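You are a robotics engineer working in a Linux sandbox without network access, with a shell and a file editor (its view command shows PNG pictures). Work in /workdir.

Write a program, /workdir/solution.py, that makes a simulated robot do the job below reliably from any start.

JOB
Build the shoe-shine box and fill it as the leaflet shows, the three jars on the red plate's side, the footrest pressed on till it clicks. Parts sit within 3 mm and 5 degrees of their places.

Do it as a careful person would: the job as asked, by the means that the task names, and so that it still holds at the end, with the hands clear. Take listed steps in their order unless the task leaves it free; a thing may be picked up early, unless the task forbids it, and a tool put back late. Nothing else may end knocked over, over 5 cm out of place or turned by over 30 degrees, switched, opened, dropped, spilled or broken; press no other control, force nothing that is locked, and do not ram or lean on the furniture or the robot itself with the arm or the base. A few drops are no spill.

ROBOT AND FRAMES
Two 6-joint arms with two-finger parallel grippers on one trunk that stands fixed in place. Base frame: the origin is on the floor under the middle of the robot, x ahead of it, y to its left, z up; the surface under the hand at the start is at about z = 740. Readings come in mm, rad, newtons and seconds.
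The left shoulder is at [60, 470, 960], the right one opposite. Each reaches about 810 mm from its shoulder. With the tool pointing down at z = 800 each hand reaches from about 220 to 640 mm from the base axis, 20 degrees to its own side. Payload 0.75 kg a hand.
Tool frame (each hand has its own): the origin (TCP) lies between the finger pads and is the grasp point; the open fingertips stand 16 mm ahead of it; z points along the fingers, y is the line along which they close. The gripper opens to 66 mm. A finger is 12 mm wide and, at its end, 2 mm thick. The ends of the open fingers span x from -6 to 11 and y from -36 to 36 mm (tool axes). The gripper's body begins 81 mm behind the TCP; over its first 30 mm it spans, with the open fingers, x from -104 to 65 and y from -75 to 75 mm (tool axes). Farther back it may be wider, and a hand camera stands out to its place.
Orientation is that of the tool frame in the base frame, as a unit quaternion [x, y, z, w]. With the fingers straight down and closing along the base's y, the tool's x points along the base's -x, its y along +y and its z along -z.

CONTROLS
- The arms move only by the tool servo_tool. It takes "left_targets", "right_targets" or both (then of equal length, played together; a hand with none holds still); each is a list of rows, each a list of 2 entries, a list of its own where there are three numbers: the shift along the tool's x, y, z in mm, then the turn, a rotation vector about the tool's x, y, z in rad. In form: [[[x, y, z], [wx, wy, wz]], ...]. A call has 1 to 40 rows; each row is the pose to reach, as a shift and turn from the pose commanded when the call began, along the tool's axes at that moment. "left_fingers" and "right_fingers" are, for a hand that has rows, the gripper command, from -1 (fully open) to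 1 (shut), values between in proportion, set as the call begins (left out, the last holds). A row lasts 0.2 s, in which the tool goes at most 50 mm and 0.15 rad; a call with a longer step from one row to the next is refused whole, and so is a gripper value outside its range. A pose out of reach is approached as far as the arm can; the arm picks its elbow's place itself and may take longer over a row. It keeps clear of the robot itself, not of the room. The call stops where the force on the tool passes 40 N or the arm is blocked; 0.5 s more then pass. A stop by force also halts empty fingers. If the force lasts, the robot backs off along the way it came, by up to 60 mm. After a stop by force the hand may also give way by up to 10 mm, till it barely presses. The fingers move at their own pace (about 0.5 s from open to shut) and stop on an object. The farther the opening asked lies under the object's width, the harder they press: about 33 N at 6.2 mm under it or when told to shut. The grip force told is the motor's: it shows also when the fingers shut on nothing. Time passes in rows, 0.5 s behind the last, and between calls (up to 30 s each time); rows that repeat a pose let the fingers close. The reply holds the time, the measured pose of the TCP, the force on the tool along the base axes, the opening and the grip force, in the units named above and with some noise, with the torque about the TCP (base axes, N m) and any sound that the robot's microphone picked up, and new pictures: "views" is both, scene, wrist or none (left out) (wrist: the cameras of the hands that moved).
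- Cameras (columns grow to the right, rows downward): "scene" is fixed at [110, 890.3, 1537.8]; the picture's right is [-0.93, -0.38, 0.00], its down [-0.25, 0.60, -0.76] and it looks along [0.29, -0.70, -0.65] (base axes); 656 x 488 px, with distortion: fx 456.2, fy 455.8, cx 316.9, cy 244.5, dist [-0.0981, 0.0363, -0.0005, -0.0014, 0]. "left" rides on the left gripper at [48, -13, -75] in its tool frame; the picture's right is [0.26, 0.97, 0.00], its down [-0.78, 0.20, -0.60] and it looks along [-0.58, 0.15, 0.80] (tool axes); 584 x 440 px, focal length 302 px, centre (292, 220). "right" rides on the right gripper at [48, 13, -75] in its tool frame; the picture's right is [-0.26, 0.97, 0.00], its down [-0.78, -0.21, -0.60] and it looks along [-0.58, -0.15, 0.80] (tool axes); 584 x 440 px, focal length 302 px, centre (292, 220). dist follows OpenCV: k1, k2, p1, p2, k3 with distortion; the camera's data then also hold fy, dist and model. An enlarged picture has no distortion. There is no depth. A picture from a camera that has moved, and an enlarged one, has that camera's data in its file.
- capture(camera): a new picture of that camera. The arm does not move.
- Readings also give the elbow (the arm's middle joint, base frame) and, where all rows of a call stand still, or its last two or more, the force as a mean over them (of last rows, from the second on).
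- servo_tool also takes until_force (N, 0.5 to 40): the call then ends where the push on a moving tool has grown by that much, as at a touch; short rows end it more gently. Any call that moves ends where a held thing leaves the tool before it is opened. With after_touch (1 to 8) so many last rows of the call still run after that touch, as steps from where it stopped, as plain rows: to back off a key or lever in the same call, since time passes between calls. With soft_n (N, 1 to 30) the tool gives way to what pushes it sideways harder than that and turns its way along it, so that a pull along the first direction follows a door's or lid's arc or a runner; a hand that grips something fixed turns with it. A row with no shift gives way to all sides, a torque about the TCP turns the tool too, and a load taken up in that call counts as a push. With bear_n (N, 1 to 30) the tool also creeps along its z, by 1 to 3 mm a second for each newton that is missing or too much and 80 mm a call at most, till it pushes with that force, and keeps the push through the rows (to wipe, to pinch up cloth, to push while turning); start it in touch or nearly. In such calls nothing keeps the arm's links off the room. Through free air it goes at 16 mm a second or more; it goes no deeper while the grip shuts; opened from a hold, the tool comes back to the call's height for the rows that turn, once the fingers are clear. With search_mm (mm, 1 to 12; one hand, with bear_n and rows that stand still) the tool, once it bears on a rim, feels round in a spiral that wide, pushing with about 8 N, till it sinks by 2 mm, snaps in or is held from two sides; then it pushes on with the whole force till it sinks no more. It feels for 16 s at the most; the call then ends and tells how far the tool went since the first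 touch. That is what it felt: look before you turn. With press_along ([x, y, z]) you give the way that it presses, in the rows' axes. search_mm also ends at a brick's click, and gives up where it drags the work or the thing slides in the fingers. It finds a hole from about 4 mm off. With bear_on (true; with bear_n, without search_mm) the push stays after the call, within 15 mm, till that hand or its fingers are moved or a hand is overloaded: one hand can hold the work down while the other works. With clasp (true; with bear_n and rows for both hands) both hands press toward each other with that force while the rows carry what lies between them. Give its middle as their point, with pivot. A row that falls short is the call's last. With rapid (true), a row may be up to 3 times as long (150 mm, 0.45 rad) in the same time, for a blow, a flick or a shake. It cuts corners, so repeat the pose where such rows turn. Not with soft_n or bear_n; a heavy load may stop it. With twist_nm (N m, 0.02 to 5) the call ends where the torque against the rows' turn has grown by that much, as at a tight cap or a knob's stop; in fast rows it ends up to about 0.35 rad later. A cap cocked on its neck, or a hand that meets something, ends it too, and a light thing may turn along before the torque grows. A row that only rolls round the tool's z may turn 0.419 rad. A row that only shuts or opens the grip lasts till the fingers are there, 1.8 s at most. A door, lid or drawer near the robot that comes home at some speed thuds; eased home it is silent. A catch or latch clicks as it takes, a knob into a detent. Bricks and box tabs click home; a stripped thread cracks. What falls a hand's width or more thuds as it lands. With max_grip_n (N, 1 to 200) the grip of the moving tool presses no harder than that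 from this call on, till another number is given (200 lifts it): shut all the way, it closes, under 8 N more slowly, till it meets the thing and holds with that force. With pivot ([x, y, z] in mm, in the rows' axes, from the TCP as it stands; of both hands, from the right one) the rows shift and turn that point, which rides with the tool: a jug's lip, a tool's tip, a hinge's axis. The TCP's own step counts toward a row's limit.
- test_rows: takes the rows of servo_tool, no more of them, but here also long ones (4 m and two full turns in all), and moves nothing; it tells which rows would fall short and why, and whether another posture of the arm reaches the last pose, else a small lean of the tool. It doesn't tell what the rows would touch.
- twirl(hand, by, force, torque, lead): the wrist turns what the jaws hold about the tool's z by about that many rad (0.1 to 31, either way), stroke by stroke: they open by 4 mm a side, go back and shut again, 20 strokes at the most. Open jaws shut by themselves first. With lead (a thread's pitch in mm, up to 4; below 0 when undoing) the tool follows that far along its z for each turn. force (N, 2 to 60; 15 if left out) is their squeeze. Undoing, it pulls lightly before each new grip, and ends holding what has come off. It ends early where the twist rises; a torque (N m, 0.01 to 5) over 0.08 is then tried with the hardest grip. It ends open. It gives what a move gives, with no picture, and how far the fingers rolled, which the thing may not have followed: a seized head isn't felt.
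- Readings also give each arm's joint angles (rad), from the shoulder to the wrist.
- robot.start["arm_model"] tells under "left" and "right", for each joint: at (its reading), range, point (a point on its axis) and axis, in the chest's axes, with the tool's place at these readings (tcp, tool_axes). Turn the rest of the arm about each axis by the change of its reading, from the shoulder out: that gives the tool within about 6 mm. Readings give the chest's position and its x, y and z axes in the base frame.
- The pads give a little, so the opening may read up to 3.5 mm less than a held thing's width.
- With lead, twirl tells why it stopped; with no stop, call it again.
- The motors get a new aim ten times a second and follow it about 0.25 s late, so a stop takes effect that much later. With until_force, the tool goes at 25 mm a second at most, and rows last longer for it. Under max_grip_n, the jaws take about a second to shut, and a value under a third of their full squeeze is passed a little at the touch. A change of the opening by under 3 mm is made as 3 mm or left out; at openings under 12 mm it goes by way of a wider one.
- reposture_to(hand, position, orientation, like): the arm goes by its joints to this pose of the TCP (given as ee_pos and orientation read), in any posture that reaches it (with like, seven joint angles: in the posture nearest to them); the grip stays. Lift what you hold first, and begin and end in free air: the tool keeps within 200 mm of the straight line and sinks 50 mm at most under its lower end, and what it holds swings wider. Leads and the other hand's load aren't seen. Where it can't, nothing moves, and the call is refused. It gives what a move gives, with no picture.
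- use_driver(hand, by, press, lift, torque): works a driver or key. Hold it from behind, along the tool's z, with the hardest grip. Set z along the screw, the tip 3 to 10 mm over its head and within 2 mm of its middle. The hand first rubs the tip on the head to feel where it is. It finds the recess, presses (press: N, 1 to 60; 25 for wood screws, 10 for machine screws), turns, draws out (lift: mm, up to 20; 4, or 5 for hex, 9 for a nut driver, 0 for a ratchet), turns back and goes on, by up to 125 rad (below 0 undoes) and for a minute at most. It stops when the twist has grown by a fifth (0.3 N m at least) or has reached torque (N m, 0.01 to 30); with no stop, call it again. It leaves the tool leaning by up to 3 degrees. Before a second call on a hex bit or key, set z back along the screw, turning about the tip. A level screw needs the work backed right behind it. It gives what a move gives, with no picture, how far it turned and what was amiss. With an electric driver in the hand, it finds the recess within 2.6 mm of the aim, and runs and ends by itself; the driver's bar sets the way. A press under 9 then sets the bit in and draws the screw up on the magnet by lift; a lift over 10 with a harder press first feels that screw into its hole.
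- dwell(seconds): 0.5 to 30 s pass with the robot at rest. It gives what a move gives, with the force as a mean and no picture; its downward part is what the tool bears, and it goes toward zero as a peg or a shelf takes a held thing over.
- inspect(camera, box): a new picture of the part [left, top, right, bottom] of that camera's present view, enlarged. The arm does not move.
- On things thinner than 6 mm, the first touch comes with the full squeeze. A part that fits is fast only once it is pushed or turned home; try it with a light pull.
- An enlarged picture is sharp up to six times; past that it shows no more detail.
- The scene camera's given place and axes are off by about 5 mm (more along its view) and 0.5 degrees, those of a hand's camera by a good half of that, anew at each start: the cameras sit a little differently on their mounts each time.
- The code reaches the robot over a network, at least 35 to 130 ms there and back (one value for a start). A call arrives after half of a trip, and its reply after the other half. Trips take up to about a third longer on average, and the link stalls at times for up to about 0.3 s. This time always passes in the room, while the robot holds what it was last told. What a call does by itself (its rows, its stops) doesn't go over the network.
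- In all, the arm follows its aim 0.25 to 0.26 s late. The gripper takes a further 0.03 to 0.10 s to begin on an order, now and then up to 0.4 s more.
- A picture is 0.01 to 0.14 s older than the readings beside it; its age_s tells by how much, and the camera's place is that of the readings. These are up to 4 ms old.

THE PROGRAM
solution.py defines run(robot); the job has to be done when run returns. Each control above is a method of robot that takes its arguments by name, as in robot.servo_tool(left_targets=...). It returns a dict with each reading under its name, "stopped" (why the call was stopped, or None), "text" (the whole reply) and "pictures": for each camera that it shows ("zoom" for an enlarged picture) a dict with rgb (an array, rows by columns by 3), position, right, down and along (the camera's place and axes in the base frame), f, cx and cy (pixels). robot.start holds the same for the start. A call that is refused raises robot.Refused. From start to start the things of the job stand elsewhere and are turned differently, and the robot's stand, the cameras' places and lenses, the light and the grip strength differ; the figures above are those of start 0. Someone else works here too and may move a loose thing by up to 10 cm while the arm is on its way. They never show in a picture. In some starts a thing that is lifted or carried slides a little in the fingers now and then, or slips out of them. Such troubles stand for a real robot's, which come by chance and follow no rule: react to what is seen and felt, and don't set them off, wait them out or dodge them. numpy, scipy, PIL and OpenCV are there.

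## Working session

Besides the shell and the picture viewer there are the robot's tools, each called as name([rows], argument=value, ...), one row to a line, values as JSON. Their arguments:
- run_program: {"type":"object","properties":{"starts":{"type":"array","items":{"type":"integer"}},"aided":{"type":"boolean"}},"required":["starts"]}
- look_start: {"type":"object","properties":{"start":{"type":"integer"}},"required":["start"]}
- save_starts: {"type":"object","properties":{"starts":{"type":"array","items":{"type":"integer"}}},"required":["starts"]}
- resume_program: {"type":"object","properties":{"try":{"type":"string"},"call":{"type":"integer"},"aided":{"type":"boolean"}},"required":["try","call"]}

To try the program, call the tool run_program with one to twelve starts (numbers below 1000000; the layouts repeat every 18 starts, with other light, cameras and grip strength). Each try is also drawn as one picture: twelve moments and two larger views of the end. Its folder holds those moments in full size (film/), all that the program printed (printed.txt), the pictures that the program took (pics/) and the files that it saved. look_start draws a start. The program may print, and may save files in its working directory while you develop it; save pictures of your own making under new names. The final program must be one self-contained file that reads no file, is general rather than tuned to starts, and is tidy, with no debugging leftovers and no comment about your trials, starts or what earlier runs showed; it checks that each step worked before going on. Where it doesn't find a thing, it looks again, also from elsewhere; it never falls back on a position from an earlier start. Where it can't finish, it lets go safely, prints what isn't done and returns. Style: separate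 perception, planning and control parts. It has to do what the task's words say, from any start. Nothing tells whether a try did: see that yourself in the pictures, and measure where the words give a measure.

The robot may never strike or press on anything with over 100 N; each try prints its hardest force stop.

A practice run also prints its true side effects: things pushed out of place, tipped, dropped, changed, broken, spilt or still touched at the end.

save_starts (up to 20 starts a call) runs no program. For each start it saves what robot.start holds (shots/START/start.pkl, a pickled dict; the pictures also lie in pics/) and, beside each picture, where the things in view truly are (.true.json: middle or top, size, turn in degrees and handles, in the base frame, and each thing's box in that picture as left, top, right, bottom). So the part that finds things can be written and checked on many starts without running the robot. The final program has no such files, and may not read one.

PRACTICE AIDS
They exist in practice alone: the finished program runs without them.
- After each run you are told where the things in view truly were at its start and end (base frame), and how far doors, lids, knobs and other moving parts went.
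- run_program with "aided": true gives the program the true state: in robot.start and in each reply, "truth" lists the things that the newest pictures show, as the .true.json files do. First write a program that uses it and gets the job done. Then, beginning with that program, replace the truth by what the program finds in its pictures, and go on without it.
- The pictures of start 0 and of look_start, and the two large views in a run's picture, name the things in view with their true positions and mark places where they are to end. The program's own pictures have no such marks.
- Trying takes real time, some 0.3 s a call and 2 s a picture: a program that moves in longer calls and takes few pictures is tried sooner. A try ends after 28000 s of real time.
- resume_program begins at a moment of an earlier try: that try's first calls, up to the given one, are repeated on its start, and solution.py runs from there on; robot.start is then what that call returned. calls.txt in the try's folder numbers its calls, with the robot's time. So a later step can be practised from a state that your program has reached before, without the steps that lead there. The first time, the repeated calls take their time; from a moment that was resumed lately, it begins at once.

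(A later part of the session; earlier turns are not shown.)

```bash
cd /workdir && cat src/a_geometry.py src/b_robot.py src/c_parts.py src/d_belief.py
```

```text
import functools
import itertools

import cv2
import numpy as np
from scipy.sparse.csgraph import dijkstra
from scipy.spatial import ConvexHull
from scipy.spatial.transform import Rotation

# ======================================================================================
# Geometry
# ======================================================================================

RAD = np.pi / 180
UP = np.array([0.0, 0.0, 1.0])


def vec(*values):
    return np.array(values, float)


def norm(v, axis=None):
    return np.linalg.norm(v, axis=axis)


def unit(v):
    v = np.asarray(v, float)
    return v / (np.linalg.norm(v, axis=-1, keepdims=True) + 1e-12)


def wrap(angle, period=2 * np.pi):
    return (angle + period / 2) % period - period / 2


def rotation(axis, angle):
    """Rotation matrices about the axis 0, 1 or 2, for one angle or an array of them."""
    i, j = (axis + 1) % 3, (axis + 2) % 3
    R = np.zeros(np.shape(angle) + (3, 3))
    R[..., axis, axis] = 1
    R[..., i, i] = R[..., j, j] = np.cos(angle)
    R[..., j, i] = np.sin(angle)
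    R[..., i, j] = -R[..., j, i]
    return R


rot_x, rot_y, rot_z = (functools.partial(rotation, axis) for axis in range(3))


def rot_exp(w):
    return cv2.Rodrigues(np.array(w, float))[0]


def rot_log(R):
    return Rotation.from_matrix(R).as_rotvec()


def pose(R=np.eye(3), p=(0, 0, 0)):
    T = np.zeros(np.broadcast_shapes(np.shape(R)[:-2], np.shape(p)[:-1]) + (4, 4))
    T[..., :3, :3] = R
    T[..., :3, 3] = p
    T[..., 3, 3] = 1
    return T


def shift(x=0.0, y=0.0, z=0.0):
    return pose(p=np.stack(np.broadcast_arrays(x, y, z), -1))


def upright(x, y, z, yaw=0.0):
    return shift(x, y, z) @ pose(rot_z(yaw))


def inverse(T):
    R = np.swapaxes(T[..., :3, :3], -1, -2)
    return pose(R, -(R @ T[..., :3, 3:])[..., 0])


def apply(T, points):
    origin = T[:3, 3] if T.ndim == 2 else T[..., None, :3, 3]
    return np.asarray(points, float) @ np.swapaxes(T[..., :3, :3], -1, -2) + origin


def adjoint(T):
    """Turns a small motion (shift, turn) in the axes of T into the same motion in its parent's."""
    A = np.zeros((6, 6))
    A[:3, :3] = A[3:, 3:] = T[:3, :3]
    A[:3, 3:] = np.cross(T[:3, 3], T[:3, :3].T).T
    return A


def twist(d):
    """The pose that a shift d[:3] and a rotation vector d[3:] describe."""
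    return pose(rot_exp(d[3:]), d[:3])


def untwist(T):
    return np.r_[T[:3, 3], rot_log(T[:3, :3])]


def yaw_of(T):
    return float(np.arctan2(T[1, 0] - T[0, 1], T[0, 0] + T[1, 1]))


def tilt_of(T):
    return float(np.arccos(np.clip(T[2, 2], -1, 1)))


def spread(x, y, z, rx, ry, rz):
    """Standard deviations of a pose, given in mm and degrees."""
    return vec(x, y, z, rx * RAD, ry * RAD, rz * RAD)


def leeway(*deviations, at=np.eye(4)):
    """The covariance of a pose that may be off by so many mm and degrees at the pose `at` in it."""
    root = adjoint(at) * spread(*deviations)
    return root @ root.T


class Frame:
    """A pose that rides on a parent frame, or stands in the base frame."""

    def __init__(self, T=None, parent=None):
        self.T = np.eye(4) if T is None else T.copy()
        self.parent = parent

    def world(self):
        return self.T if self.parent is None else self.parent.world() @ self.T

    def chain(self):
        return [self] + ([] if self.parent is None else self.parent.chain())

    def put(self, T):
        T = T if self.parent is None else inverse(self.parent.world()) @ T
        self.T = twist(untwist(T))

    def attach(self, parent):
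        T = self.world()
        self.parent = parent
        self.put(T)

    def motions(self):
        """How the frame moves in the base frame with each of its unknown errors."""
        return adjoint(self.world())

    def correct(self, errors):
        self.T = self.T @ twist(errors)


class Shape:
    """The edges of a thing, as points with tangents, and its volume, as convex solids."""

    def __init__(self):
        self.points = np.zeros((0, 3))
        self.tangents = np.zeros((0, 3))
        self.outward = np.zeros((0, 3))
        self.edge = np.zeros(0, int)
        self.tubes = []
        self.solids = []
        self.corners = []

    def _add_edge(self, points, tangents, outward):
        number = self.edge[-1] + 1 if len(self.edge) else 0
        self.points = np.vstack([self.points, points])
        self.tangents = np.vstack([self.tangents, np.broadcast_to(tangents, points.shape)])
        self.outward = np.vstack([self.outward, np.broadcast_to(outward, points.shape)])
        self.edge = np.r_[self.edge, np.full(len(points), number)]

    def line(self, a, b, outward=(0, 0, 1)):
        a, b = vec(*a), vec(*b)
        length = norm(b - a)
        margin = min(1.0, 0.3 * length)
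        along = np.linspace(margin, length - margin, max(2, int(length)))
        self._add_edge(a + along[:, None] * unit(b - a), unit(b - a), unit(outward))
        return self

    def ring(self, z, radius, x=0.0, y=0.0, facing=1.0):
        """A level circle; a radius below zero makes it the rim of a hole."""
        a = np.linspace(0, 2 * np.pi, max(24, int(6 * abs(radius))), endpoint=False)
        radial = np.c_[np.cos(a), np.sin(a), 0 * a]
        self._add_edge(vec(x, y, z) + radius * radial, np.cross(UP, radial), unit(radial + facing * UP))
        return self

    def outline(self, corners, z, facing=1.0):
        """Edges along a level polygon, whose corners run anticlockwise round the material."""
        for a, b in zip(corners, np.roll(corners, -1, axis=0)):
            self.line((*a, z), (*b, z), unit((b[1] - a[1], a[0] - b[0], 0)) + facing * UP)
        return self

    def solid(self, corners):
        corners = np.array(corners, float)
        planes = ConvexHull(corners).equations
        _, first = np.unique(planes.round(5), axis=0, return_index=True)
        self.solids.append(planes[first])
        self.corners.append(corners)
        return self

    def block(self, box):
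        return self.solid(list(itertools.product(box[0:2], box[2:4], box[4:6])))

    def lathe(self, profile, x=0.0, y=0.0):
        """A round body from (z, radius) pairs."""
        a = np.linspace(0, 2 * np.pi, 16, endpoint=False)
        for (z0, r0), (z1, r1) in zip(profile[:-1], profile[1:]):
            if z1 > z0:
                self.solid([(x + r * np.cos(t), y + r * np.sin(t), z) for z, r in ((z0, r0), (z1, r1)) for t in a])
                self.tubes.append((x, y, z0, r0, z1, r1))
        return self

    def carved(self, add, cut=()):
        """A body of the boxes `add` less the boxes `cut`, each (x0, x1, y0, y1, z0, z1)."""
        boxes = np.array(list(add) + list(cut), float)
        grid = [np.unique(boxes[:, 2 * k:2 * k + 2]) for k in range(3)]
        full = np.zeros([len(g) - 1 for g in grid], bool)
        for n, box in enumerate(boxes):
            full[tuple(slice(*np.searchsorted(grid[k], box[2 * k:2 * k + 2])) for k in range(3))] = n < len(add)
        self._carved_edges(grid, np.pad(full, 1))
        self._carved_solids(grid, full)
        return self

    def _carved_edges(self, grid, full):
        signs = np.array([[-1, -1], [-1, 1], [1, -1], [1, 1]])
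        for k in range(3):
            u, v = [axis for axis in range(3) if axis != k]
            cells = full.transpose(u, v, k)
            for i, j in itertools.product(range(len(grid[u])), range(len(grid[v]))):
                around = [tuple(c) for c in cells[i:i + 2, j:j + 2, 1:-1].reshape(4, -1).T]
                start = 0
                for filled, run in itertools.groupby(around):
                    end = start + len(list(run))
                    if sum(filled) == 1:
                        a, b, outward = np.zeros((3, 3))
                        a[[u, v, k]] = grid[u][i], grid[v][j], grid[k][start]
                        b[[u, v, k]] = grid[u][i], grid[v][j], grid[k][end]
                        outward[[u, v]] = -signs[filled.index(True)]
                        self.line(a, b, outward)
                    start = end

    def _carved_solids(self, grid, full):
        todo = full.copy()
        while todo.any():
            low = np.argwhere(todo)[0]
            span = np.array([low, low + 1])
            for k, (end, step) in itertools.product(range(3), ((1, 1), (0, -1))):
                while 0 <= span[end, k] + step <= full.shape[k]:
                    span[end, k] += step
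                    if not full[tuple(map(slice, *span))].all():
                        span[end, k] -= step
                        break
            todo[tuple(map(slice, *span))] = False
            self.block([grid[k][span[end, k]] for k in range(3) for end in (0, 1)])

    def done(self):
        corners = np.vstack(self.corners)
        self.low, self.high = corners.min(0), corners.max(0)
        self.middle = (self.low + self.high) / 2
        self.radius = norm(self.high - self.low) / 2
        self.planes = np.vstack(self.solids)
        self.first_plane = np.cumsum([0] + [len(s) for s in self.solids[:-1]])
        return self

    def skin(self, spacing):
        """Points all over the surface, about `spacing` apart."""
        points = [np.vstack(self.corners)]
        for corners in self.corners:
            for a, b, c in corners[ConvexHull(corners).simplices]:
                n = int(2 * max(norm(a - b), norm(b - c), norm(a - c)) / spacing) + 1
                i, j = np.triu_indices(n + 1)
                points.append(a + np.outer(i / n, b - a) + np.outer(1 - j / n, c - a))
        points = np.vstack(points)
        points = points[self.distance(points) > -0.01]
        return points[np.unique((points / spacing).round(), axis=0, return_index=True)[1]]

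    def spots(self):
        """Some points spread evenly through the volume."""
        points = np.random.default_rng(0).uniform(self.low, self.high, (3000, 3))
        return points[self.distance(points) < 0][:120]

    def contour(self, eye):
        """Edge points, tangents, outward directions and edge numbers as seen from `eye`."""
        parts = [(self.points, self.tangents, self.outward, self.edge)]
        for n, (x, y, z0, r0, z1, r1) in enumerate(self.tubes):
            slope = (r1 - r0) / (z1 - z0)
            away = np.hypot(eye[0] - x, eye[1] - y)
            reach = r0 + slope * (eye[2] - z0)
            if abs(reach) >= away or z1 - z0 < 3:
                continue
            z = np.linspace(z0 + 0.7, z1 - 0.7, int(z1 - z0))
            for side in (0, 1):
                a = np.arctan2(eye[1] - y, eye[0] - x) + (2 * side - 1) * np.arccos(reach / away)
                radial = vec(np.cos(a), np.sin(a), 0)
                points = vec(x, y, 0) + np.outer(r0 + slope * (z - z0), radial) + np.outer(z, UP)
                parts.append((points, np.tile(unit(UP + slope * radial), (len(z), 1)),
                              np.tile(radial, (len(z), 1)), np.full(len(z), 1000 + 2 * n + side)))
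        return [np.concatenate(column) for column in zip(*parts)]

    def crossing(self, points, eye):
        """How many mm of the way from each point to `eye` lie inside the shape."""
        a = points @ self.planes[:, :3].T + self.planes[:, 3]
        b = self.planes[:, :3] @ eye + self.planes[:, 3]
        slope = np.where(np.abs(a - b) < 1e-9, 1e-9, a - b)
        t = a / slope
        enter = np.maximum.reduceat(np.where(slope > 0, t, 0), self.first_plane, axis=1).clip(0, None)
        leave = np.minimum.reduceat(np.where(slope < 0, t, 1), self.first_plane, axis=1).clip(None, 1)
        return (leave - enter).clip(0, None).max(1) * norm(points - eye, 1)

    def distance(self, points):
        """A lower bound of each point's distance from the shape, below zero inside it."""
        a = points @ self.planes[:, :3].T + self.planes[:, 3]
        return np.maximum.reduceat(a, self.first_plane, axis=1).min(1)


# ======================================================================================
# The robot's build
# ======================================================================================

SIDES = ("left", "right")
SHOULDER = {"left": vec(60, 470, 960), "right": vec(60, -470, 960)}
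HANDED = {"left": -1.0, "right": 1.0}
ELBOW_OFFSET, FOREARM, HAND_LENGTH = vec(60, 0, 300), 300.0, 199.8
JOINT_AXES = (2, 1, 1, 0, 1, 0)
JOINT_LOW = vec(-0.9, -1.7, 0.5, -2.9, 0.2, -2.95)
JOINT_HIGH = vec(2.2, 1.12, 2.7, 2.9, 2.1, 2.95)
FLANGE = pose(rot_y(np.pi / 2), (HAND_LENGTH, 0, 0))
FINGERS_DOWN = np.diag([-1.0, 1.0, -1.0])
FINGER_TIP = vec(3.3, 0, 16)
FULL_GAP = 66.0
CAMERA_MOUNT = {"left": pose(rot_exp(vec(-31.2, -24.0, 72.42) * RAD), (48.3, -13, -74.8)),
                "right": pose(rot_exp(vec(-25.7, -33.42, 100.8) * RAD), (48.3, 13, -74.8))}
FOCAL, PICTURE_SIZE = 302.1, vec(584, 440)


def joint_frames(side, q):
    """The frames behind the six joints and, last, the tool's; q may hold many postures."""
    q = np.asarray(q, float)
    places = (SHOULDER[side], (0, 0, 0), ELBOW_OFFSET, (FOREARM, 0, 0), (0, 0, 0), (0, 0, 0))
    frames = [np.eye(4)]
    for k, (axis, place) in enumerate(zip(JOINT_AXES, places)):
        angle = q[..., k] * (1 if axis == 1 else HANDED[side]) - (k == 2) * np.pi / 2
        frames.append(frames[-1] @ pose(rotation(axis, angle), place))
    return frames[1:] + [frames[-1] @ FLANGE]


def tool_pose(side, q):
    return joint_frames(side, q)[-1]


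def joint_motions(side, q):
    """The tool's motion (shift at the base's origin, turn) for each joint, as columns."""
    return np.array([adjoint(T)[:, 3 + axis] * (1 if axis == 1 else HANDED[side])
                     for T, axis in zip(joint_frames(side, q), JOINT_AXES)]).T


def joints_for(side, T):
    """The elbow-up postures for the tool poses T; out of reach, the elbow is straight."""
    upper = norm(ELBOW_OFFSET)
    bend = np.arctan2(ELBOW_OFFSET[0], ELBOW_OFFSET[2])
    wrist = T[..., :3, 3] - HAND_LENGTH * T[..., :3, 2] - SHOULDER[side]
    d = norm(wrist, -1)
    waist = np.arctan2(wrist[..., 1], wrist[..., 0])
    shoulder = (np.arccos(wrist[..., 2] / d) - bend
                - np.arccos(np.clip((upper ** 2 + d ** 2 - FOREARM ** 2) / (2 * upper * d), -1, 1)))
    elbow = np.pi + bend - np.arccos(np.clip((upper ** 2 + FOREARM ** 2 - d ** 2) / (2 * upper * FOREARM), -1, 1))
    M = rot_y(np.pi / 2 - shoulder - elbow) @ rot_z(-waist) @ T[..., :3, :3] @ FLANGE[:3, :3].T
    g = HANDED[side]
    return np.stack([g * waist, shoulder, elbow, g * np.arctan2(M[..., 1, 0], -M[..., 2, 0]),
                     np.arccos(np.clip(M[..., 0, 0], -1, 1)), g * np.arctan2(M[..., 0, 1], M[..., 0, 2])], -1)


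def joint_room(q):
    """How far, in rad, a posture is from the nearest end of the joints' useful ranges."""
    return np.minimum(q - JOINT_LOW, JOINT_HIGH - q).min(-1)


def weight_torques(q):
    """What the arm's own weight puts on each joint, in N m."""
    _, shoulder, elbow, roll, pitch, _ = np.moveaxis(q, -1, 0)
    sin, cos = np.sin(shoulder + elbow), np.cos(shoulder + elbow)
    hand = 90 * (sin * np.cos(pitch) + cos * np.cos(roll) * np.sin(pitch))
    forearm = hand + 1.5 * FOREARM * sin
    upper = forearm + 2.5 * (ELBOW_OFFSET[0] * np.cos(shoulder) + ELBOW_OFFSET[2] * np.sin(shoulder))
    wrist = 90 * (sin * np.cos(roll) * np.cos(pitch) + cos * np.sin(pitch))
    return 0.008 * np.stack([0 * hand, upper, forearm, -90 * sin * np.sin(roll) * np.sin(pitch), wrist, 0 * hand], -1)


def tool_turn(heading, lean):
    """The tool's axes with the fingers down and leaning forward, toward the compass `heading`."""
    return rot_z(heading) @ rot_y(-np.asarray(lean)) @ FINGERS_DOWN


def finger_shape(sign):
    """One finger, with the inner face of its tip at y = 0."""
    def section(z, x0, x1, y0, y1):
        return np.array([(x0, y0, z), (x1, y0, z), (x1, y1, z), (x0, y1, z)]) * (1, sign, 1)

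    tip, middle = section(16, -1.54, 8.25, 0, 2.16), section(-25, -15.57, 16.89, 3.72, 18.86)
    root = section(-60, -28, 28, 6.9, 30)
    shape = Shape().line(tip[0], tip[1])
    for k in (0, 2):
        shape.line(tip[k], middle[k] + 0.3 * (middle[k] - tip[k]), middle[k] - middle.mean(0))
    shape.solid(np.r_[tip, middle]).solid(np.r_[middle, root])
    return shape.solid(np.r_[root, section(-80, -18, 23, 6.9, 30)]).done()


FINGER_SHAPES = {sign: finger_shape(sign) for sign in (-1, 1)}
PALM_SHAPE = (Shape().block((-16, 28, -77, 77, -105, -80)).block((28, 66, -36, 36, -108, -74))
              .block((-112, -38, -28, 28, -145, -101)).block((-38, 38, -36, 36, -235, -100)).done())
FOREARM_SHAPE = Shape().block((-35, FOREARM, -36, 36, -28, 28)).done()
UPPER_ARM_SHAPE = Shape().block((-30, 30, -45, 45, 0, 330)).block((-30, 90, -45, 45, 270, 330)).done()


class Linkage(Frame):
    """Where a tool truly is: its reading, corrected for the errors of the arm's build.

    The errors are the joints' offsets, their sag under the arm's weight, a rest that changes
    as the arm moves, and the shoulder's own place.
    """

    OFFSET, SAG, REST, BASE = slice(0, 6), slice(6, 12), slice(12, 18), slice(18, 24)
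    REST_SPREAD = vec(0.04, 0.04, 0.05, 0.07, 0.07, 0.07) * RAD
    SPREAD = np.r_[np.full(6, 1.5 * RAD), vec(0, 0.001, 0.002, 0.004, 0.004, 0), REST_SPREAD,
                   spread(3, 3, 3, 0.2, 0.2, 0.01)]

    def __init__(self, side):
        super().__init__()
        self.side = side
        self.errors = np.zeros(len(self.SPREAD))
        self.q = np.zeros(6)

    def offsets(self, q):
        e = self.errors
        return e[self.OFFSET] + e[self.SAG] * weight_torques(q) + e[self.REST]

    def base(self):
        return pose(p=SHOULDER[self.side]) @ twist(self.errors[self.BASE]) @ pose(p=-SHOULDER[self.side])

    def true_pose(self, q):
        return self.base() @ tool_pose(self.side, q + self.offsets(q))

    def readings_for(self, T):
        """The joint readings at which the tool truly has the pose T."""
        q = joints_for(self.side, inverse(self.base()) @ T)
        return q - self.offsets(q - self.errors[self.OFFSET])

    def note(self, q, belief):
        """Takes new joint readings; the rest of the error fades with the way gone."""
        kept, fresh = np.ones(len(self.errors)), np.zeros(len(self.errors))
        kept[self.REST] = np.exp(-norm(q - self.q))
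        fresh[self.REST] = self.REST_SPREAD * np.sqrt(1 - kept[self.REST] ** 2)
        belief.fade(self, kept, fresh)
        self.q = q
        self.correct(self.errors * (kept - 1))

    def motions(self):
        joints = adjoint(self.base()) @ joint_motions(self.side, self.q + self.offsets(self.q))
        return np.c_[joints, joints * weight_torques(self.q), joints,
                     adjoint(pose(p=SHOULDER[self.side]))]

    def correct(self, errors):
        self.errors = self.errors + errors
        self.T = self.true_pose(self.q)


# ======================================================================================
# The kit
# ======================================================================================

TABLE_Z = 740.0
RACK_PITCH, RACK_BASE = 40.0, 6.0
WALL = 45.5
POST_X, POST_Y, DIVIDER_X = 125.0, 78.0, 40.0
ITEM_X, ITEM_Y = 79.0, 39.0
QUARTERS = np.arange(4) * np.pi / 2
HALVES = np.arange(2) * np.pi


def square(x, y, half, z0, z1):
    return x - half, x + half, y - half, y + half, z0, z1


def floor_shape():
    holes = [square(x, y, 7.4, -12, 0) for x in (-POST_X, POST_X) for y in (-POST_Y, POST_Y)]
    return Shape().carved([(-145, 145, -98, 98, -17, 0)], holes).done()


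def post_shape():
    shape = Shape().carved([square(0, 0, 14, 0, 46), square(0, 0, 6.9, -12, 0)],
                           [(8, 14, -5.6, 5.6, 0, 46), (-5.6, 5.6, 8, 14, 0, 46)])
    return shape.lathe([(46, 4.5), (56.5, 4.5), (58, 3)]).done()


def panel_shape(half, grooves, width):
    return Shape().carved([(-half, half, -5, 5, 0, WALL)],
                          [(x - width / 2, x + width / 2, 1, 5, 0, WALL) for x in grooves]).done()


def divider_shape():
    return Shape().carved([(-76.5, 76.5, -3, 3, 0, WALL)], [(-5.6, 5.6, -3, 3, 22, WALL)]).done()


def handle_shape():
    slots = [(x - 3.6, x + 3.6, -5, 5, 0, 23.2) for x in (-DIVIDER_X, DIVIDER_X)]
    return Shape().carved([(-123.5, 123.5, -5, 5, 0, WALL), (-80, 80, -5, 5, 0, 125), (-30, 30, -5, 5, 0, 135)],
                          slots + [(-42, 42, -5, 5, 74, 102)]).done()


def rail_shape():
    shape = Shape().carved([(-95, 95, -14, 14, 0, 12)])
    return shape.ring(12, -5.2, -POST_Y).ring(12, -5.2, POST_Y).done()


def round_shape(profile, rims):
    shape = Shape().lathe(profile).ring(0.5, profile[0][1], facing=-1)
    for z, radius in rims:
        shape.ring(z, radius)
    return shape.done()


def footrest_shape():
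    half = np.array([(-100, 12), (-96, 19.5), (-88, 22.5), (-60, 22), (-18.5, 19.3), (20, 24.5), (50, 28),
                     (74, 25.5), (92, 19), (101, 11), (104.5, 3)])
    rim = np.r_[half * (1, -1), half[::-1]]
    shape = Shape().outline(rim, 21)
    for part in (rim[rim[:, 0] <= -18.5], rim[rim[:, 0] >= -18.5]):
        shape.solid([(x, y, z) for x, y in part for z in (11, 21)])
    for x in (-80, -66, -52, 30, 44, 58, 72):
        shape.outline(vec((-3, -19), (-3, 19), (3, 19), (3, -19)) + (x, 0), 21.7)
    return shape.block((-34, 34, -9, 9, 0, 11)).done()


def holder_shape():
    holes = [square(x, 0, 8, 3, 16) for x in (-90, -30, 30, 90)]
    return Shape().carved([(-108.3, 108.3, -22, 22, 0, 16)], holes).done()


def leaflet_shape():
    sheet = np.array([(0, -215, 2), (0, 215, 2), (147, 215, 257), (147, -215, 257)])
    shape = Shape().solid(np.r_[sheet, sheet + (4, 0, -2)])
    for a, b in zip(sheet, np.roll(sheet, 1, axis=0)):
        shape.line(a, b, (a + b) / 2 - sheet.mean(0))
    return shape.done()


class Kind:
    """What the things of one name have in common.

    `same` lists the turns about z that leave such a thing as it is (None: it is round), and
    `alike` those that change only a detail.
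    """

    def __init__(self, name, shape, colour, same=(0.0,), alike=(0.0,)):
        self.name, self.shape, self.colour = name, shape, colour
        self.round = same is None
        self.same = np.arange(24) * np.pi / 12 if self.round else np.array(same)
        self.alike = np.array(alike)


JAR_SHAPE = round_shape([(0, 23), (48, 23), (48, 23.5), (61, 23.5), (62, 22.5)], [(61.6, 23.1)])
FLOOR = Kind("box floor", floor_shape(), "tan", alike=HALVES)
POST = Kind("corner post", post_shape(), "walnut", alike=QUARTERS)
LONG_PANEL = Kind("long panel", panel_shape(116.5, (-DIVIDER_X, DIVIDER_X), 7.2), "green", alike=HALVES)
SHORT_PANEL = Kind("short panel", panel_shape(69.5, (0,), 11.2), "green", alike=HALVES)
DIVIDER = Kind("divider", divider_shape(), "tan", same=HALVES)
HANDLE = Kind("handle board", handle_shape(), "tan", same=HALVES)
RAIL = Kind("rail", rail_shape(), "walnut", same=HALVES)
BLACK_JAR = Kind("black jar", JAR_SHAPE, "black", None)
BROWN_JAR = Kind("brown jar", JAR_SHAPE, "brown", None)
WHITE_JAR = Kind("white jar", JAR_SHAPE, "white", None)
BOTTLE = Kind("bottle", round_shape([(0, 22), (72, 22), (82, 12.3), (103, 12.3)], [(103, 12)]), "blue", None)
BRUSH = Kind("brush", round_shape([(0, 20.5), (18, 20.5), (18, 22.5), (30, 22.5), (30, 9), (54, 9), (60, 14.5),
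                                   (66, 15), (74, 14.5), (82, 9.5)], [(30, 22.3)]), "tan", None)
CAN = Kind("can", round_shape([(0, 21.7), (100, 21.7)], [(100, 21.3)]), "red", None)
FOOTREST = Kind("footrest", footrest_shape(), "walnut", alike=HALVES)
HOLDER = Kind("post holder", holder_shape(), "tan", same=HALVES)
LEAFLET = Kind("leaflet", leaflet_shape(), "white")
BOARDS = (LONG_PANEL, SHORT_PANEL, DIVIDER, HANDLE)
KIT = {FLOOR: 1, LONG_PANEL: 2, SHORT_PANEL: 2, HANDLE: 1, DIVIDER: 2, LEAFLET: 1, HOLDER: 1, FOOTREST: 1, RAIL: 2,
       BOTTLE: 1, CAN: 1, BRUSH: 1, BROWN_JAR: 1, BLACK_JAR: 1, POST: 4, WHITE_JAR: 1}
NEEDED = {kind: number for kind, number in KIT.items() if kind not in (LEAFLET, HOLDER)}
FINGER = {sign: Kind("finger", shape, "black") for sign, shape in FINGER_SHAPES.items()}
PALM = Kind("palm", PALM_SHAPE, "black")
LOWER_LINK = Kind("forearm", FOREARM_SHAPE, "black")
UPPER_LINK = Kind("upper arm", UPPER_ARM_SHAPE, "black")


class Body(Frame):
    """A thing of some kind at some pose."""

    def __init__(self, kind, T=None, parent=None):
        super().__init__(T, parent)
        self.kind, self.shape = kind, kind.shape


# ======================================================================================
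# Perception: what is known, and how well
# ======================================================================================

class Belief:
    """A Kalman filter over the small errors of all frames: arms, cameras and things."""

    def __init__(self):
        self.P = np.zeros((0, 0))
        self.slots = {}

    def add(self, frame, deviations):
        """Begins anew with a frame, whose errors have these standard deviations."""
        if frame not in self.slots:
            self.slots[frame] = slice(len(self.P), len(self.P) + len(deviations))
            self.P = np.pad(self.P, (0, len(deviations)))
        self.fade(frame, 0.0, deviations)

    def begin(self, frame, covariance):
        self.add(frame, np.zeros(6))
        self.P[self.slots[frame], self.slots[frame]] = covariance

    def remove(self, frame):
        gone = self.slots.pop(frame)
        self.P = np.delete(np.delete(self.P, gone, 0), gone, 1)
        size = gone.stop - gone.start
        self.slots = {f: s if s.start < gone.start else slice(s.start - size, s.stop - size)
                      for f, s in self.slots.items()}

    def fade(self, frame, kept, deviations):
        """Keeps a share of a frame's errors and adds fresh ones."""
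        slot = self.slots[frame]
        scale = np.ones(len(self.P))
        scale[slot] = kept
        self.P *= np.outer(scale, scale)
        self.P[slot, slot] += np.diag(np.square(deviations))

    def loosen(self, frame, covariance):
        """Allows for an unknown small move of a frame."""
        self.P[self.slots[frame], self.slots[frame]] += covariance

    def jacobian(self, frame, reference=None):
        """How the errors move `frame` against `reference`, in the frame's own axes."""
        J = np.zeros((6, len(self.P)))
        chain, other = frame.chain(), reference.chain() if reference else []
        for link in chain + other:
            if link in self.slots and (link in chain) != (link in other):
                J[:, self.slots[link]] = link.motions() * (1 if link in chain else -1)
        return adjoint(inverse(frame.world())) @ J

    def doubt(self, frame, reference=None):
        J = self.jacobian(frame, reference)
        return J @ self.P @ J.T

    def attach(self, frame, parent):
        J = self.jacobian(frame, parent)
        change = np.eye(len(self.P))
        change[self.slots[frame]] = J
        self.P = change @ self.P @ change.T
        frame.attach(parent)

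    def turn(self, frame, change):
        """Gives a frame other axes, without moving what is known of its errors."""
        slot = self.slots[frame]
        self.P[slot] = adjoint(inverse(change)) @ self.P[slot]
        self.P[:, slot] = self.P[:, slot] @ adjoint(inverse(change)).T
        frame.T = frame.T @ change

    def update(self, frame, reference, measured, information):
        """Takes in a pose of `frame` in `reference`, measured with that information matrix."""
        made = np.zeros(len(self.P))
        for _ in range(3):
            J = self.jacobian(frame, reference)
            present = frame.world() if reference is None else inverse(reference.world()) @ frame.world()
            gain = self.P @ J.T @ np.linalg.solve(np.eye(6) + information @ J @ self.P @ J.T, information)
            step = gain @ (untwist(inverse(present) @ measured) + J @ made) - made
            for link, slot in self.slots.items():
                link.correct(step[slot])
            made += step
        self.P -= gain @ J @ self.P
        self.P = (self.P + self.P.T) / 2

    def tell(self, frame, reference, measured, deviations, at=np.eye(4)):
        """As update, with standard deviations that hold at the pose `at` in the frame."""
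        root = adjoint(inverse(at)) / deviations[:, None]
        self.update(frame, reference, measured, root.T @ root)
```

```bash
cd /workdir && cat src/e_vision.py src/f_search.py
```

```text
# ======================================================================================
# Perception: pictures, colours and edges
# ======================================================================================

def ramp(x, zero, one):
    return np.clip((x - zero) / (one - zero), 0, 1)


def colour_share(colour, tint):
    """How well tints (log RGB, less the table's) go with a named colour, from 0 to 1."""
    red, yellow, light = tint[..., 0] - tint[..., 1], tint[..., 1] - tint[..., 2], tint.max(-1)
    if colour == "tan":
        return ramp(yellow, 0.08, 0.16) * ramp(red, 0.0, 0.06) * ramp(yellow - 1.2 * red, -0.04, 0.04)
    if colour == "walnut":
        return (ramp(red, 0.04, 0.12) * ramp(red, 0.48, 0.40) * ramp(yellow, -0.08, 0.0)
                * ramp(yellow - 1.2 * red, 0.04, -0.04))
    if colour == "brown":
        return ramp(red, 0.35, 0.43) * ramp(red, 0.8, 0.68) * ramp(yellow, 0.06, 0.16)
    if colour == "red":
        return ramp(red, 0.5, 0.75) * ramp(yellow, 0.4, 0.25)
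    if colour == "green":
        return ramp(red, -0.08, -0.2) * ramp(yellow, -0.12, -0.02)
    if colour == "blue":
        return ramp(red, -0.15, -0.3) * ramp(yellow, -0.2, -0.35)
    if colour == "black":
        return ramp(light, -0.35, -0.7) * ramp(np.abs(red), 0.28, 0.18) * ramp(yellow - red / 3, 0.14, 0.04)
    return ramp(np.hypot(red, yellow), 0.2, 0.12) * ramp(light, -0.15, 0.35)


def table_tint(pictures):
    """The log RGB of the commonest light grey in these pictures."""
    tints = np.vstack([np.log(p.smooth[::4, ::4].reshape(-1, 3) + 8) for p in pictures])
    tints = tints[tints[:, 1] > np.log(70)]
    hues, centre = np.diff(tints, axis=1), vec(0.12, -0.04)
    for radius in (0.16, 0.1, 0.07, 0.05, 0.05):
        near = norm(hues - centre, 1) < radius
        if near.any():
            centre = np.median(hues[near], axis=0)
    return np.median(tints[norm(hues - centre, 1).argsort()[:len(hues) // 6]], axis=0).astype(np.float32)


class Camera(Frame):
    def __init__(self, T, parent):
        super().__init__(T, parent)
        self.grey = np.log(np.float32([118, 133, 128]))


class View:
    """A camera with its lens, and the robot's own parts that may screen things from it."""

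    def __init__(self, camera, screens, focal=FOCAL, centre=PICTURE_SIZE / 2, size=PICTURE_SIZE):
        self.camera, self.screens = camera, screens
        self.focal, self.centre, self.size = focal, centre - 0.5, size

    def project(self, points):
        """Pixels and depths of points in the base frame."""
        local = apply(inverse(self.camera.world()), points)
        depth = np.maximum(local[..., 2], 1e-3)
        return local[..., :2] / depth[..., None] * self.focal + self.centre, depth

    def holds(self, pixels, border=4):
        return ((pixels > border) & (pixels < self.size - 1 - border)).all(-1)

    def frame(self, points):
        """The part of the view to enlarge for some points, or None if the whole does as well."""
        pixels, depth = self.project(points)
        pixels = pixels[self.holds(pixels) & (depth > 15)]
        if not len(pixels):
            return None
        share = max(0.25, ((np.ptp(pixels, axis=0) + 50 * self.focal / depth.mean()) / self.size).max())
        half = share * self.size / 2
        middle = np.clip((pixels.min(0) + pixels.max(0)) / 2, half, self.size - half)
        return np.r_[middle - half, middle + half].round().astype(int).tolist() if share < 0.75 else None

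    def shows(self, points, blockers, but=None):
        """Which of the points are in sight."""
        pixels, depth = self.project(points)
        seen = self.holds(pixels) & (depth > 15)
        seen[seen] = ~hidden(points[seen], self.camera.world()[:3, 3],
                             [b for b in blockers + self.screens if b is not but])
        return seen


class Picture(View):
    def __init__(self, data, camera, screens):
        self.smooth = cv2.GaussianBlur(np.asarray(data["rgb"], np.float32), (0, 0), 0.7)
        self.grain = 0.3 + 2.0 * float(np.median(np.abs(np.diff(self.smooth[::3], axis=1))))
        super().__init__(camera, screens, data["f"], vec(data["cx"], data["cy"]), vec(*self.smooth.shape[1::-1]))
        self.relight(camera.grey)

    def keep(self, belief):
        """Cuts the picture loose from the moving camera, so that it can be used later on."""
        still = Camera(np.eye(4), self.camera)
        belief.add(still, np.zeros(6))
        belief.attach(still, None)
        self.camera = still
        self.screens = [Body(b.kind, inverse(still.world()) @ b.world(), still) for b in self.screens]

    def beside(self, bodies):
        """1 where the picture shows none of the bodies, else 0."""
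        pixels = np.stack(np.meshgrid(*(np.arange(1.5, n, 4) for n in self.size)), -1)
        rays = np.dstack([(pixels - self.centre) / self.focal, np.ones(pixels.shape[:2])])
        T = self.camera.world()
        covered = hidden(apply(T, 1000 * rays.reshape(-1, 3)), T[:3, 3], bodies, 0.1)
        free = cv2.erode(np.uint8(~covered).reshape(rays.shape[:2]), np.ones((3, 3), np.uint8))
        return cv2.resize(free, self.smooth.shape[1::-1], interpolation=cv2.INTER_NEAREST)

    def unscreened(self):
        return self.beside(self.screens)

    def sample(self, pixels):
        pixels = pixels.astype(np.float32)
        return cv2.remap(self.smooth, pixels[..., 0], pixels[..., 1], cv2.INTER_CUBIC,
                         borderMode=cv2.BORDER_REPLICATE).clip(0, None)

    def relight(self, grey):
        """Takes the table's usual tint in this camera, and allows for this picture's exposure."""
        tints = np.log(self.smooth[::4, ::4].reshape(-1, 3) + 8) - grey
        table = tints[(norm(np.diff(tints), 1) < 0.06) & (np.abs(tints[:, 1]) < 0.45), 1]
        self.grey = grey + np.float32(np.median(table) if len(table) > 0.1 * len(tints) else 0)

    def tint(self, rgb):
        return np.log(rgb + 8) - self.grey


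def hidden(points, eye, blockers, depth=1.5):
    """Which points have one of the blockers between them and the eye."""
    result = np.zeros(len(points), bool)
    rays = points - eye
    for body in blockers:
        T = body.world()
        middle = apply(T, body.shape.middle) - eye
        along = np.clip(rays @ middle / (rays * rays).sum(1), 0, 1)
        near = np.flatnonzero(~result & (norm(along[:, None] * rays - middle, 1) < body.shape.radius))
        if len(near):
            back = inverse(T)
            result[near] = body.shape.crossing(apply(back, points[near]), apply(back, eye)) > depth
    return result


class Edges:
    """Samples along the edges of a body at the pose T that a picture should show."""

    def __init__(self, picture, body, T, blockers):
        self.picture, self.colour = picture, body.kind.colour
        camera = picture.camera.world()
        eye = apply(inverse(T), camera[:3, 3])
        points, tangents, outward, edge = body.shape.contour(eye)
        pixels, depth = picture.project(apply(T, points))
        along = (picture.project(apply(T, points + 0.1 * tangents))[0] - pixels) * 10
        length = norm(along, 1)
        length *= picture.holds(pixels) & (depth > 15) & (length > 0.25 * picture.focal / depth)
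        density = 1.2 / np.sqrt(np.bincount(edge, length)[edge] + 10)
        k = np.flatnonzero(np.diff(np.floor(np.cumsum(length * density) + 0.5), prepend=0))
        k = k[body.shape.crossing(points[k] + 0.05 * outward[k], eye) < 0.3]
        k = k[picture.shows(apply(T, points[k]), blockers, body)]

        self.points, self.pixels, self.edge, self.scale = points[k], pixels[k], edge[k], picture.focal / depth[k]
        self.along = unit(along[k])
        across = self.along[:, ::-1] * (-1, 1)
        ray = (self.pixels - picture.centre) / picture.focal
        slope = np.c_[across, -(across * ray).sum(1)] * self.scale[:, None] @ camera[:3, :3].T @ T[:3, :3]
        sign = np.where((slope * outward[k]).sum(1, keepdims=True) < 0, -1, 1)
        self.across = sign * across
        self.J = sign * np.c_[slope, np.cross(self.points, slope)]

    def __len__(self):
        return len(self.edge)

    def promise(self):
        """The information about the body's pose that these edges would give."""
        weight = 1 / (np.bincount(self.edge)[self.edge] * (0.2 ** 2 + (0.1 * self.scale) ** 2) + 0.5 ** 2)
        return self.J.T @ (self.J * weight[:, None])

    def crowded(self):
        """Which samples have another edge so close beside them that the two blur into one."""
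        apart = self.pixels[:, None] - self.pixels
        return ((np.abs((apart * self.across).sum(2)) < 2.5) & (np.abs((apart * self.along).sum(2)) < 10)
                & (np.abs(self.across @ self.across.T) > 0.95) & (self.edge[:, None] != self.edge)).any(1)

    def steps(self, reach):
        """Offsets across each sample, every half pixel, and how clear a step of colour lies there."""
        pad = 6
        offsets = np.arange(-2 * reach - pad - 1, 2 * reach + pad + 2) / 2
        line = self.pixels[:, None] + offsets[:, None] * self.across[:, None]
        rgb = sum(self.picture.sample(line + t * self.along[:, None]) for t in (-1.5, 0, 1.5)) / 3
        slope = norm(rgb[:, 2:] - rgb[:, :-2], 2)
        before, peak, after = (slope[:, pad + k:slope.shape[1] - pad + k] for k in (-1, 0, 1))
        rise = peak - 0.6 * np.minimum(slope[:, :-2 * pad], slope[:, 2 * pad:])
        inside = rgb[:, pad - 3:-pad - 5]
        faint = self.picture.grain + 0.012 * inside.mean(2)
        clear = ramp(rise / faint, 0.7, 2.5) * (0.7 + 0.3 * ramp(rise / faint, 2.5, 10))
        clear *= (peak > before) & (peak >= after)
        clear *= 0.3 + 0.7 * np.sqrt(colour_share(self.colour, self.picture.tint(inside)))
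        return offsets[pad + 1:-pad - 1] + 0.25 * (before - after) / np.minimum(before - 2 * peak + after, -1e-6), clear

    def nearest(self, reach):
        """The offset of the likeliest step near each sample, and its weight."""
        offsets, clear = self.steps(reach)
        best = (clear * np.exp(-0.5 * (offsets / (0.5 * reach)) ** 2)).argmax(1)
        rows = np.arange(len(self))
        return offsets[rows, best].clip(-reach, reach), clear[rows, best]


def consensus(J, clear, reach, rng):
    """The unit-normal errors x at which most samples, shifted by J x pixels, meet a step."""
    x = rng.normal(size=(1500, J.shape[1])) * 1.2
    x[0] = 0
    rows = np.arange(len(J)) * (clear.shape[1] + 2)
    worth = min(1.0, 60 / len(J))
    shape = np.linalg.inv(np.linalg.cholesky(J.T @ J / len(J) + np.eye(J.shape[1]) * reach ** 2 / 200))
    for width in np.geomspace(max(reach / 7, 1.0), 0.7, 5):
        radius = int(4 * width)
        padded = np.pad(clear, ((0, 0), (radius, radius)))
        score = np.max([padded[:, k:k + clear.shape[1]] * np.exp(-0.5 * ((k - radius) / (2 * width)) ** 2)
                        for k in range(2 * radius + 1)], axis=0)
        score = np.pad(score, ((0, 0), (1, 1))).ravel().astype(np.float32)
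        columns = (2 * (x @ J.T + reach) + 1.5).clip(0, clear.shape[1] + 1).astype(int)
        order = np.argsort(0.5 * (x * x).sum(1) - worth * score[rows + columns].sum(1))
        best = x[order[:40]]
        x = np.repeat(best, 20, axis=0) + rng.normal(size=(800, J.shape[1])) @ shape * (0.5 * width)
        x[:40] = best
    return best[0]


class Match:
    """The pose at which a body's edges fit some pictures best, given a doubt about its pose."""

    def __init__(self, body, pictures, doubt, blockers, start=None):
        self.body, self.pictures, self.blockers = body, pictures, blockers
        self.start = body.world() if start is None else start
        self.T, self.information, self.support, self.count, self.strain = self.start, np.zeros((6, 6)), 0.0, 0, 0.0
        values, vectors = np.linalg.eigh(doubt)
        self.root = vectors * np.sqrt(values.clip(1e-12, None))
        self.x = np.zeros(6)
        for reach in self._search():
            self._refine(reach)

    def _edges(self):
        found = (Edges(picture, self.body, self.T, self.blockers) for picture in self.pictures)
        return [edges for edges in found if len(edges)]

    def _move(self, x):
        self.x, self.strain = x, float(norm(x))
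        self.T = self.start @ twist(self.root @ x)

    def _search(self):
        self.edges = self._edges()
        if sum(map(len, self.edges)) < 6:
            return ()
        J = np.vstack([edges.J for edges in self.edges]) @ self.root
        reach = int(min(3 * np.percentile(norm(J, 1), 90) + 2, 60))
        if reach <= 3:
            return 3, 2
        clear = np.vstack([edges.steps(reach)[1] for edges in self.edges])
        self._move(consensus(J, clear, reach, np.random.default_rng(0)))
        return (5, 3, 2) if reach > 12 else (3, 2)

    def _refine(self, reach):
        self.edges = self._edges()
        self.count = sum(map(len, self.edges))
        if not self.count:
            return
        J = np.vstack([edges.J for edges in self.edges])
        offsets, clear = map(np.concatenate, zip(*(edges.nearest(reach) for edges in self.edges)))
        noise = np.concatenate([0.35 + 0.6 * edges.crowded() for edges in self.edges])
        scale = np.concatenate([edges.scale for edges in self.edges])
        labels = np.concatenate([edges.edge + 10000 * n for n, edges in enumerate(self.edges)])
        member = (labels == np.unique(labels)[:, None]).astype(float)
        bias = 0.2 ** 2 + (0.1 * member @ scale / member.sum(1)) ** 2
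        A, step = np.c_[J, offsets], np.zeros(6)
        for width in np.geomspace(reach, 1.0, 4):
            misfit = (offsets - J @ self.root @ step) / (width * np.maximum(1, 0.25 * scale))
            weight = clear / (1 + misfit ** 2) ** 2 / noise ** 2
            sums = (member * weight) @ A
            normal = A.T @ (A * weight[:, None]) - sums.T @ (sums / (member @ weight + 1 / bias)[:, None])
            step = np.linalg.solve(self.root.T @ normal[:6, :6] @ self.root + np.eye(6),
                                   self.root.T @ normal[:6, 6] - self.x)
        self.fits = clear * np.exp(-0.5 * misfit ** 2)
        self.support = float(self.fits.mean())
        self.information = normal[:6, :6]
        self._move(self.x + step)


# ======================================================================================
# Perception: finding things
# ======================================================================================

TABLE_AREA = (vec(230, -640), vec(860, 700))


def resting(kind, turn, height):
    """The pose of a thing that is turned so and rests at that height, centred on the origin."""
    corners = np.vstack(kind.shape.corners) @ turn.T
    middle = turn @ kind.shape.middle
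    return pose(turn, (-middle[0], -middle[1], height - corners[:, 2].min()))


def level_doubt(T, across, up, tilt, yaw):
    """The covariance, in its own axes, of a thing that may be off so much in the room's axes."""
    root = np.kron(np.eye(2), T[:3, :3].T) * spread(across, across, up, tilt, tilt, yaw)
    return root @ root.T


class Chart:
    """How strongly a colour shows, taking many pictures together, in the space over the table."""

    CELL = 3.0

    def __init__(self, colour, pictures, known, area):
        self.pictures, self.low = pictures, area[0]
        self.size = tuple(((area[1] - area[0]) / self.CELL).astype(int))
        explained = [body for body in known if body.kind.colour == colour]
        self.shares = [np.uint8(255 * colour_share(colour, p.tint(p.smooth))) * p.unscreened * p.beside(explained)
                       for p in pictures]

    def layer(self, z):
        total, weights = np.zeros((2, *self.size[::-1]), np.float32)
        plane = np.array([[self.CELL, 0, self.low[0]], [0, self.CELL, self.low[1]], [0, 0, z], [0, 0, 1]])
        for p, share in zip(self.pictures, self.shares):
            H = np.c_[np.eye(3, 2) * p.focal, np.r_[p.centre, 1]] @ inverse(p.camera.world())[:3] @ plane
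            depth = H[2, 0] * np.arange(self.size[0]) + H[2, 1] * np.arange(self.size[1])[:, None] + H[2, 2]
            weight = np.float32((depth > 30) * (250 / np.maximum(depth, 200)) ** 3)
            for sums, image in ((total, share), (weights, p.unscreened)):
                sums += weight * cv2.warpPerspective(image, H, self.size, flags=cv2.WARP_INVERSE_MAP)
        return total / 255 / (weights + 0.03)

    def _stencils(self, kind, rest):
        """For some heights, the chart's layer and a stencil: positive in the thing, negative round it."""
        half = int((kind.shape.radius + 14) / self.CELL)
        x, y = np.meshgrid(*[np.arange(-half, half + 1) * self.CELL] * 2)
        stencils = []
        for z in np.quantile(apply(rest, kind.shape.spots)[:, 2], (0.25, 0.6, 0.93)):
            points = apply(inverse(rest), np.c_[x.ravel(), y.ravel(), np.full(x.size, z)])
            distance = kind.shape.distance(points).reshape(x.shape)
            inside, outside = distance < 1, (distance > 4) & (distance < 14)
            stencils.append((self.layer(z), np.float32(inside / (inside.sum() + 1) - 0.7 * outside / outside.sum())))
        return half, stencils

    def peaks(self, kind, rest):
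        """The poses, turned and shifted from `rest`, at which the colours suggest such a thing."""
        half, stencils = self._stencils(kind, rest)
        period = 2 * np.pi / (max(len(kind.same), len(kind.alike)) if rest[2, 2] > 0.9 else 1)
        best, yaws = np.zeros((2, *self.size[::-1]), np.float32)
        for yaw in np.linspace(0, period, int(period * kind.shape.radius / 9) + 1, endpoint=False):
            turn = cv2.getRotationMatrix2D((half, half), -yaw / RAD, 1)
            score = sum(cv2.filter2D(layer, -1, cv2.warpAffine(s, turn, s.shape), borderType=cv2.BORDER_CONSTANT)
                        for layer, s in stencils) / len(stencils)
            yaws[score > best] = yaw
            best = np.maximum(best, score)
        rows, columns = np.nonzero((best == cv2.dilate(best, np.ones((9, 9), np.uint8))) & (best > 0.1))
        order = np.argsort(-best[rows, columns])[:60]
        return [upright(*(self.low + self.CELL * vec(c, r)), 0, yaws[r, c]) @ rest
                for r, c in zip(rows[order], columns[order])]


def in_sight(body, picture, blockers):
    """The pixels of those of a body's spots that the picture shows, and their share of all."""
    points = apply(body.world(), body.shape.spots)
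    seen = picture.shows(points, blockers, body)
    return picture.project(points[seen])[0], seen.mean()


def best_pictures(body, pictures, blockers, count):
    """The pictures that show most of a body, and largest."""
    worth = [in_sight(body, p, blockers)[1] ** 1.5 * p.focal / max(p.project(body.world()[:3, 3])[1], 150)
             for p in pictures]
    return [pictures[k] for k in np.argsort(worth)[::-1][:count] if worth[k] > 0.1]


def colour_fill(body, picture, blockers):
    """The share of a body, as far as it is in sight, that shows its colour."""
    pixels, share = in_sight(body, picture, blockers)
    return float(colour_share(body.kind.colour, picture.tint(picture.sample(pixels[None]))).mean()) if share else 0.0


def overlap(a, b):
    """The share of the body a that lies inside the body b."""
    return float((b.shape.distance(apply(inverse(b.world()) @ a.world(), a.shape.spots)) < 1).mean())


class Guess:
    """A thing that may be there, fitted to the pictures that show it best."""

    def __init__(self, belief, kind, T, doubt, pictures, blockers):
        self.body = body = Body(kind, T)
        self.pictures = best_pictures(body, pictures, blockers, 4)
        fit = fill = count = 0
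        for picture in self.pictures:
            through = adjoint(inverse(body.T) @ picture.camera.world())
            both = doubt + through @ belief.doubt(picture.camera) @ through.T + 1e-9 * np.eye(6)
            match = Match(body, [picture], both, blockers)
            fit += match.support * match.count - 0.5 * match.strain ** 2
            fill += match.count * colour_fill(Body(kind, match.T), picture, blockers)
            count += match.count
            if match.support > 0.4:
                body.T = body.T @ twist(doubt @ np.linalg.solve(both, untwist(inverse(body.T) @ match.T)))
                doubt = doubt - doubt @ np.linalg.solve(np.eye(6) + match.information @ both, match.information) @ doubt
        self.support, self.fill = fit / (count + 10), fill / (count + 1)
        self.score = self.support * (0.5 + 0.5 * self.fill)


class Scene:
    """The things on the table, as far as they are known."""

    def __init__(self, belief):
        self.belief, self.things = belief, []
        self.footprints = np.zeros((0, 2))

    @property
    def floor(self):
        return next(iter(self.all(FLOOR)), None)

    def all(self, kind):
        return [body for body in self.things if body.kind is kind]

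    def on_table(self, points):
        """Which points lie among the places where things have stood, and so over the table."""
        edges = ConvexHull(self.footprints).equations
        return (points[..., :2] @ edges[:, :2].T + edges[:, 2]).max(-1) < 8

    def see(self, body, picture, least=0.45, slack=None):
        """Fits a body to a picture and, if it fits well, takes that in. Gives the match, or None.

        `slack` is the covariance of a move that the body may have made unnoticed.
        """
        doubt = self.belief.doubt(body, picture.camera)
        match, moved = Match(body, [picture], doubt, self.things), False
        if slack is not None:
            other = Match(body, [picture], doubt + slack, self.things)
            moved = other.support > match.support + (0.04 if match.strain < 4 else -0.02)
            match = other if moved else match
        if match.support < least or match.count < 10 or match.strain > 6:
            return None
        if moved:
            self.belief.loosen(body, slack)
        self.belief.update(body, picture.camera, inverse(picture.camera.world()) @ match.T, match.information)
        return match

    def check_turn(self, body, picture):
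        """Turns a body to the one of its look-alike turns that fits best; tells whether it stayed."""
        doubt = self.belief.doubt(body, picture.camera) + leeway(0.5, 0.5, 0.5, 0.5, 0.5, 0.5)
        turns = pose(rot_z(body.kind.alike))
        matches = [Match(body, [picture], doubt, self.things, body.world() @ turn) for turn in turns]
        best = np.argmax([m.support + 0.03 * (k == 0) for k, m in enumerate(matches)])
        self.belief.turn(body, turns[best])
        return best == 0

    def forget(self, body):
        self.things.remove(body)
        self.belief.remove(body)

    def take(self, guess, doubt):
        """Adds a guessed thing to the scene."""
        body = guess.body
        self.things.append(body)
        self.footprints = np.r_[self.footprints, apply(body.T, body.shape.spots)[:, :2]]
        self.belief.begin(body, doubt)
        for picture in guess.pictures:
            self.see(body, picture)
        return body

    def vacant(self, body):
        return all(max(overlap(body, other), overlap(other, body)) < 0.25 for other in self.things)

    def choose(self, kind, count, places, pictures, doubts, least=0.3):
        """Adds the `count` things of a kind that fit the pictures best, starting from `places`."""
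        guesses = [Guess(self.belief, kind, T, level_doubt(T, *doubts), pictures, self.things)
                   for place in places for T in place @ pose(rot_z(kind.alike[:1 if kind is FLOOR else None]))]
        chosen = []
        for guess in sorted(guesses, key=lambda g: -g.score):
            if len(chosen) < count and guess.score > least and self.vacant(guess.body):
                chosen.append(self.take(guess, level_doubt(guess.body.T, *doubts)))
        return chosen

    def find(self, kind, count, pictures, rests, area=TABLE_AREA, least=0.3):
        """Looks for things of a kind wherever the chart's colours suggest one."""
        chart, places = Chart(kind.colour, pictures, self.things, area), []
        for rest in rests:
            places += itertools.islice((T for T in chart.peaks(kind, rest) if self.vacant(Body(kind, T))), count + 3)
        slack = 25.0 if kind is LEAFLET else 4 + kind.shape.radius / 25
        doubts = slack, {POST: 2.0, FLOOR: 0.1}.get(kind, 0.7), 0.1, slack / kind.shape.radius / RAD
        return self.choose(kind, count, places, pictures, doubts, least)

    def find_in_rack(self, kind, count, pictures):
        """Looks for boards in the rack's other slots, beside those that are known."""
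        boards = [body.world() for body in self.things if body.kind in BOARDS and tilt_of(body.world()) < 0.2]
        places = []
        for T in [board @ shift(y=slot * RACK_PITCH) for board in boards for slot in (-2, -1, 1, 2)]:
            if all(norm(T[:3, 3] - other[:3, 3]) > RACK_PITCH / 2 for other in places + boards):
                places.append(T)
        return self.choose(kind, count, places, pictures, (2.0, 0.5, 0.5, 0.7))

    def missing(self, wanted):
        """How many of the wanted things (kind: number) are not known."""
        return {kind: number - len(self.all(kind)) for kind, number in wanted.items() if len(self.all(kind)) < number}

    def find_missing(self, wanted, pictures, area=TABLE_AREA, fallen=False):
        """Looks for the missing things; `fallen` ones may lie any way up, also on the box's floor."""
        for kind, number in self.missing(wanted).items():
            if kind in BOARDS:
                number -= len(self.find_in_rack(kind, number, pictures))
            if number:
                self.find(kind, number, pictures, rests_of(kind, fallen), area)

    def review(self, pictures):
        """Forgets the loose things that these pictures should show and do not."""
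        for body in [body for body in self.things if body.parent is None and body.kind in NEEDED]:
            telling = [p for p in best_pictures(body, pictures, self.things, 3) if in_sight(body, p, self.things)[1] > 0.6]
            slack = level_doubt(body.T, 4, 0.3, 0.3, 4)
            if len(telling) > 1 and not any([self.see(body, picture, 0.35, slack) for picture in telling]):
                self.forget(body)


def rests_of(kind, fallen=False):
    """How a thing may stand or lie on the table."""
    if kind is FLOOR:
        return [upright(0, 0, TABLE_Z + 20)]
    if not fallen:
        turns = [np.eye(3), rot_y(np.pi / 2)][:1 + (kind is POST)]
        return [resting(kind, turn, TABLE_Z + RACK_BASE * (kind in BOARDS)) for turn in turns]
    turns = [np.eye(3), rot_x(np.pi / 2)]
    return [resting(kind, turn, TABLE_Z + height) for turn in turns for height in (0, 20)]
```

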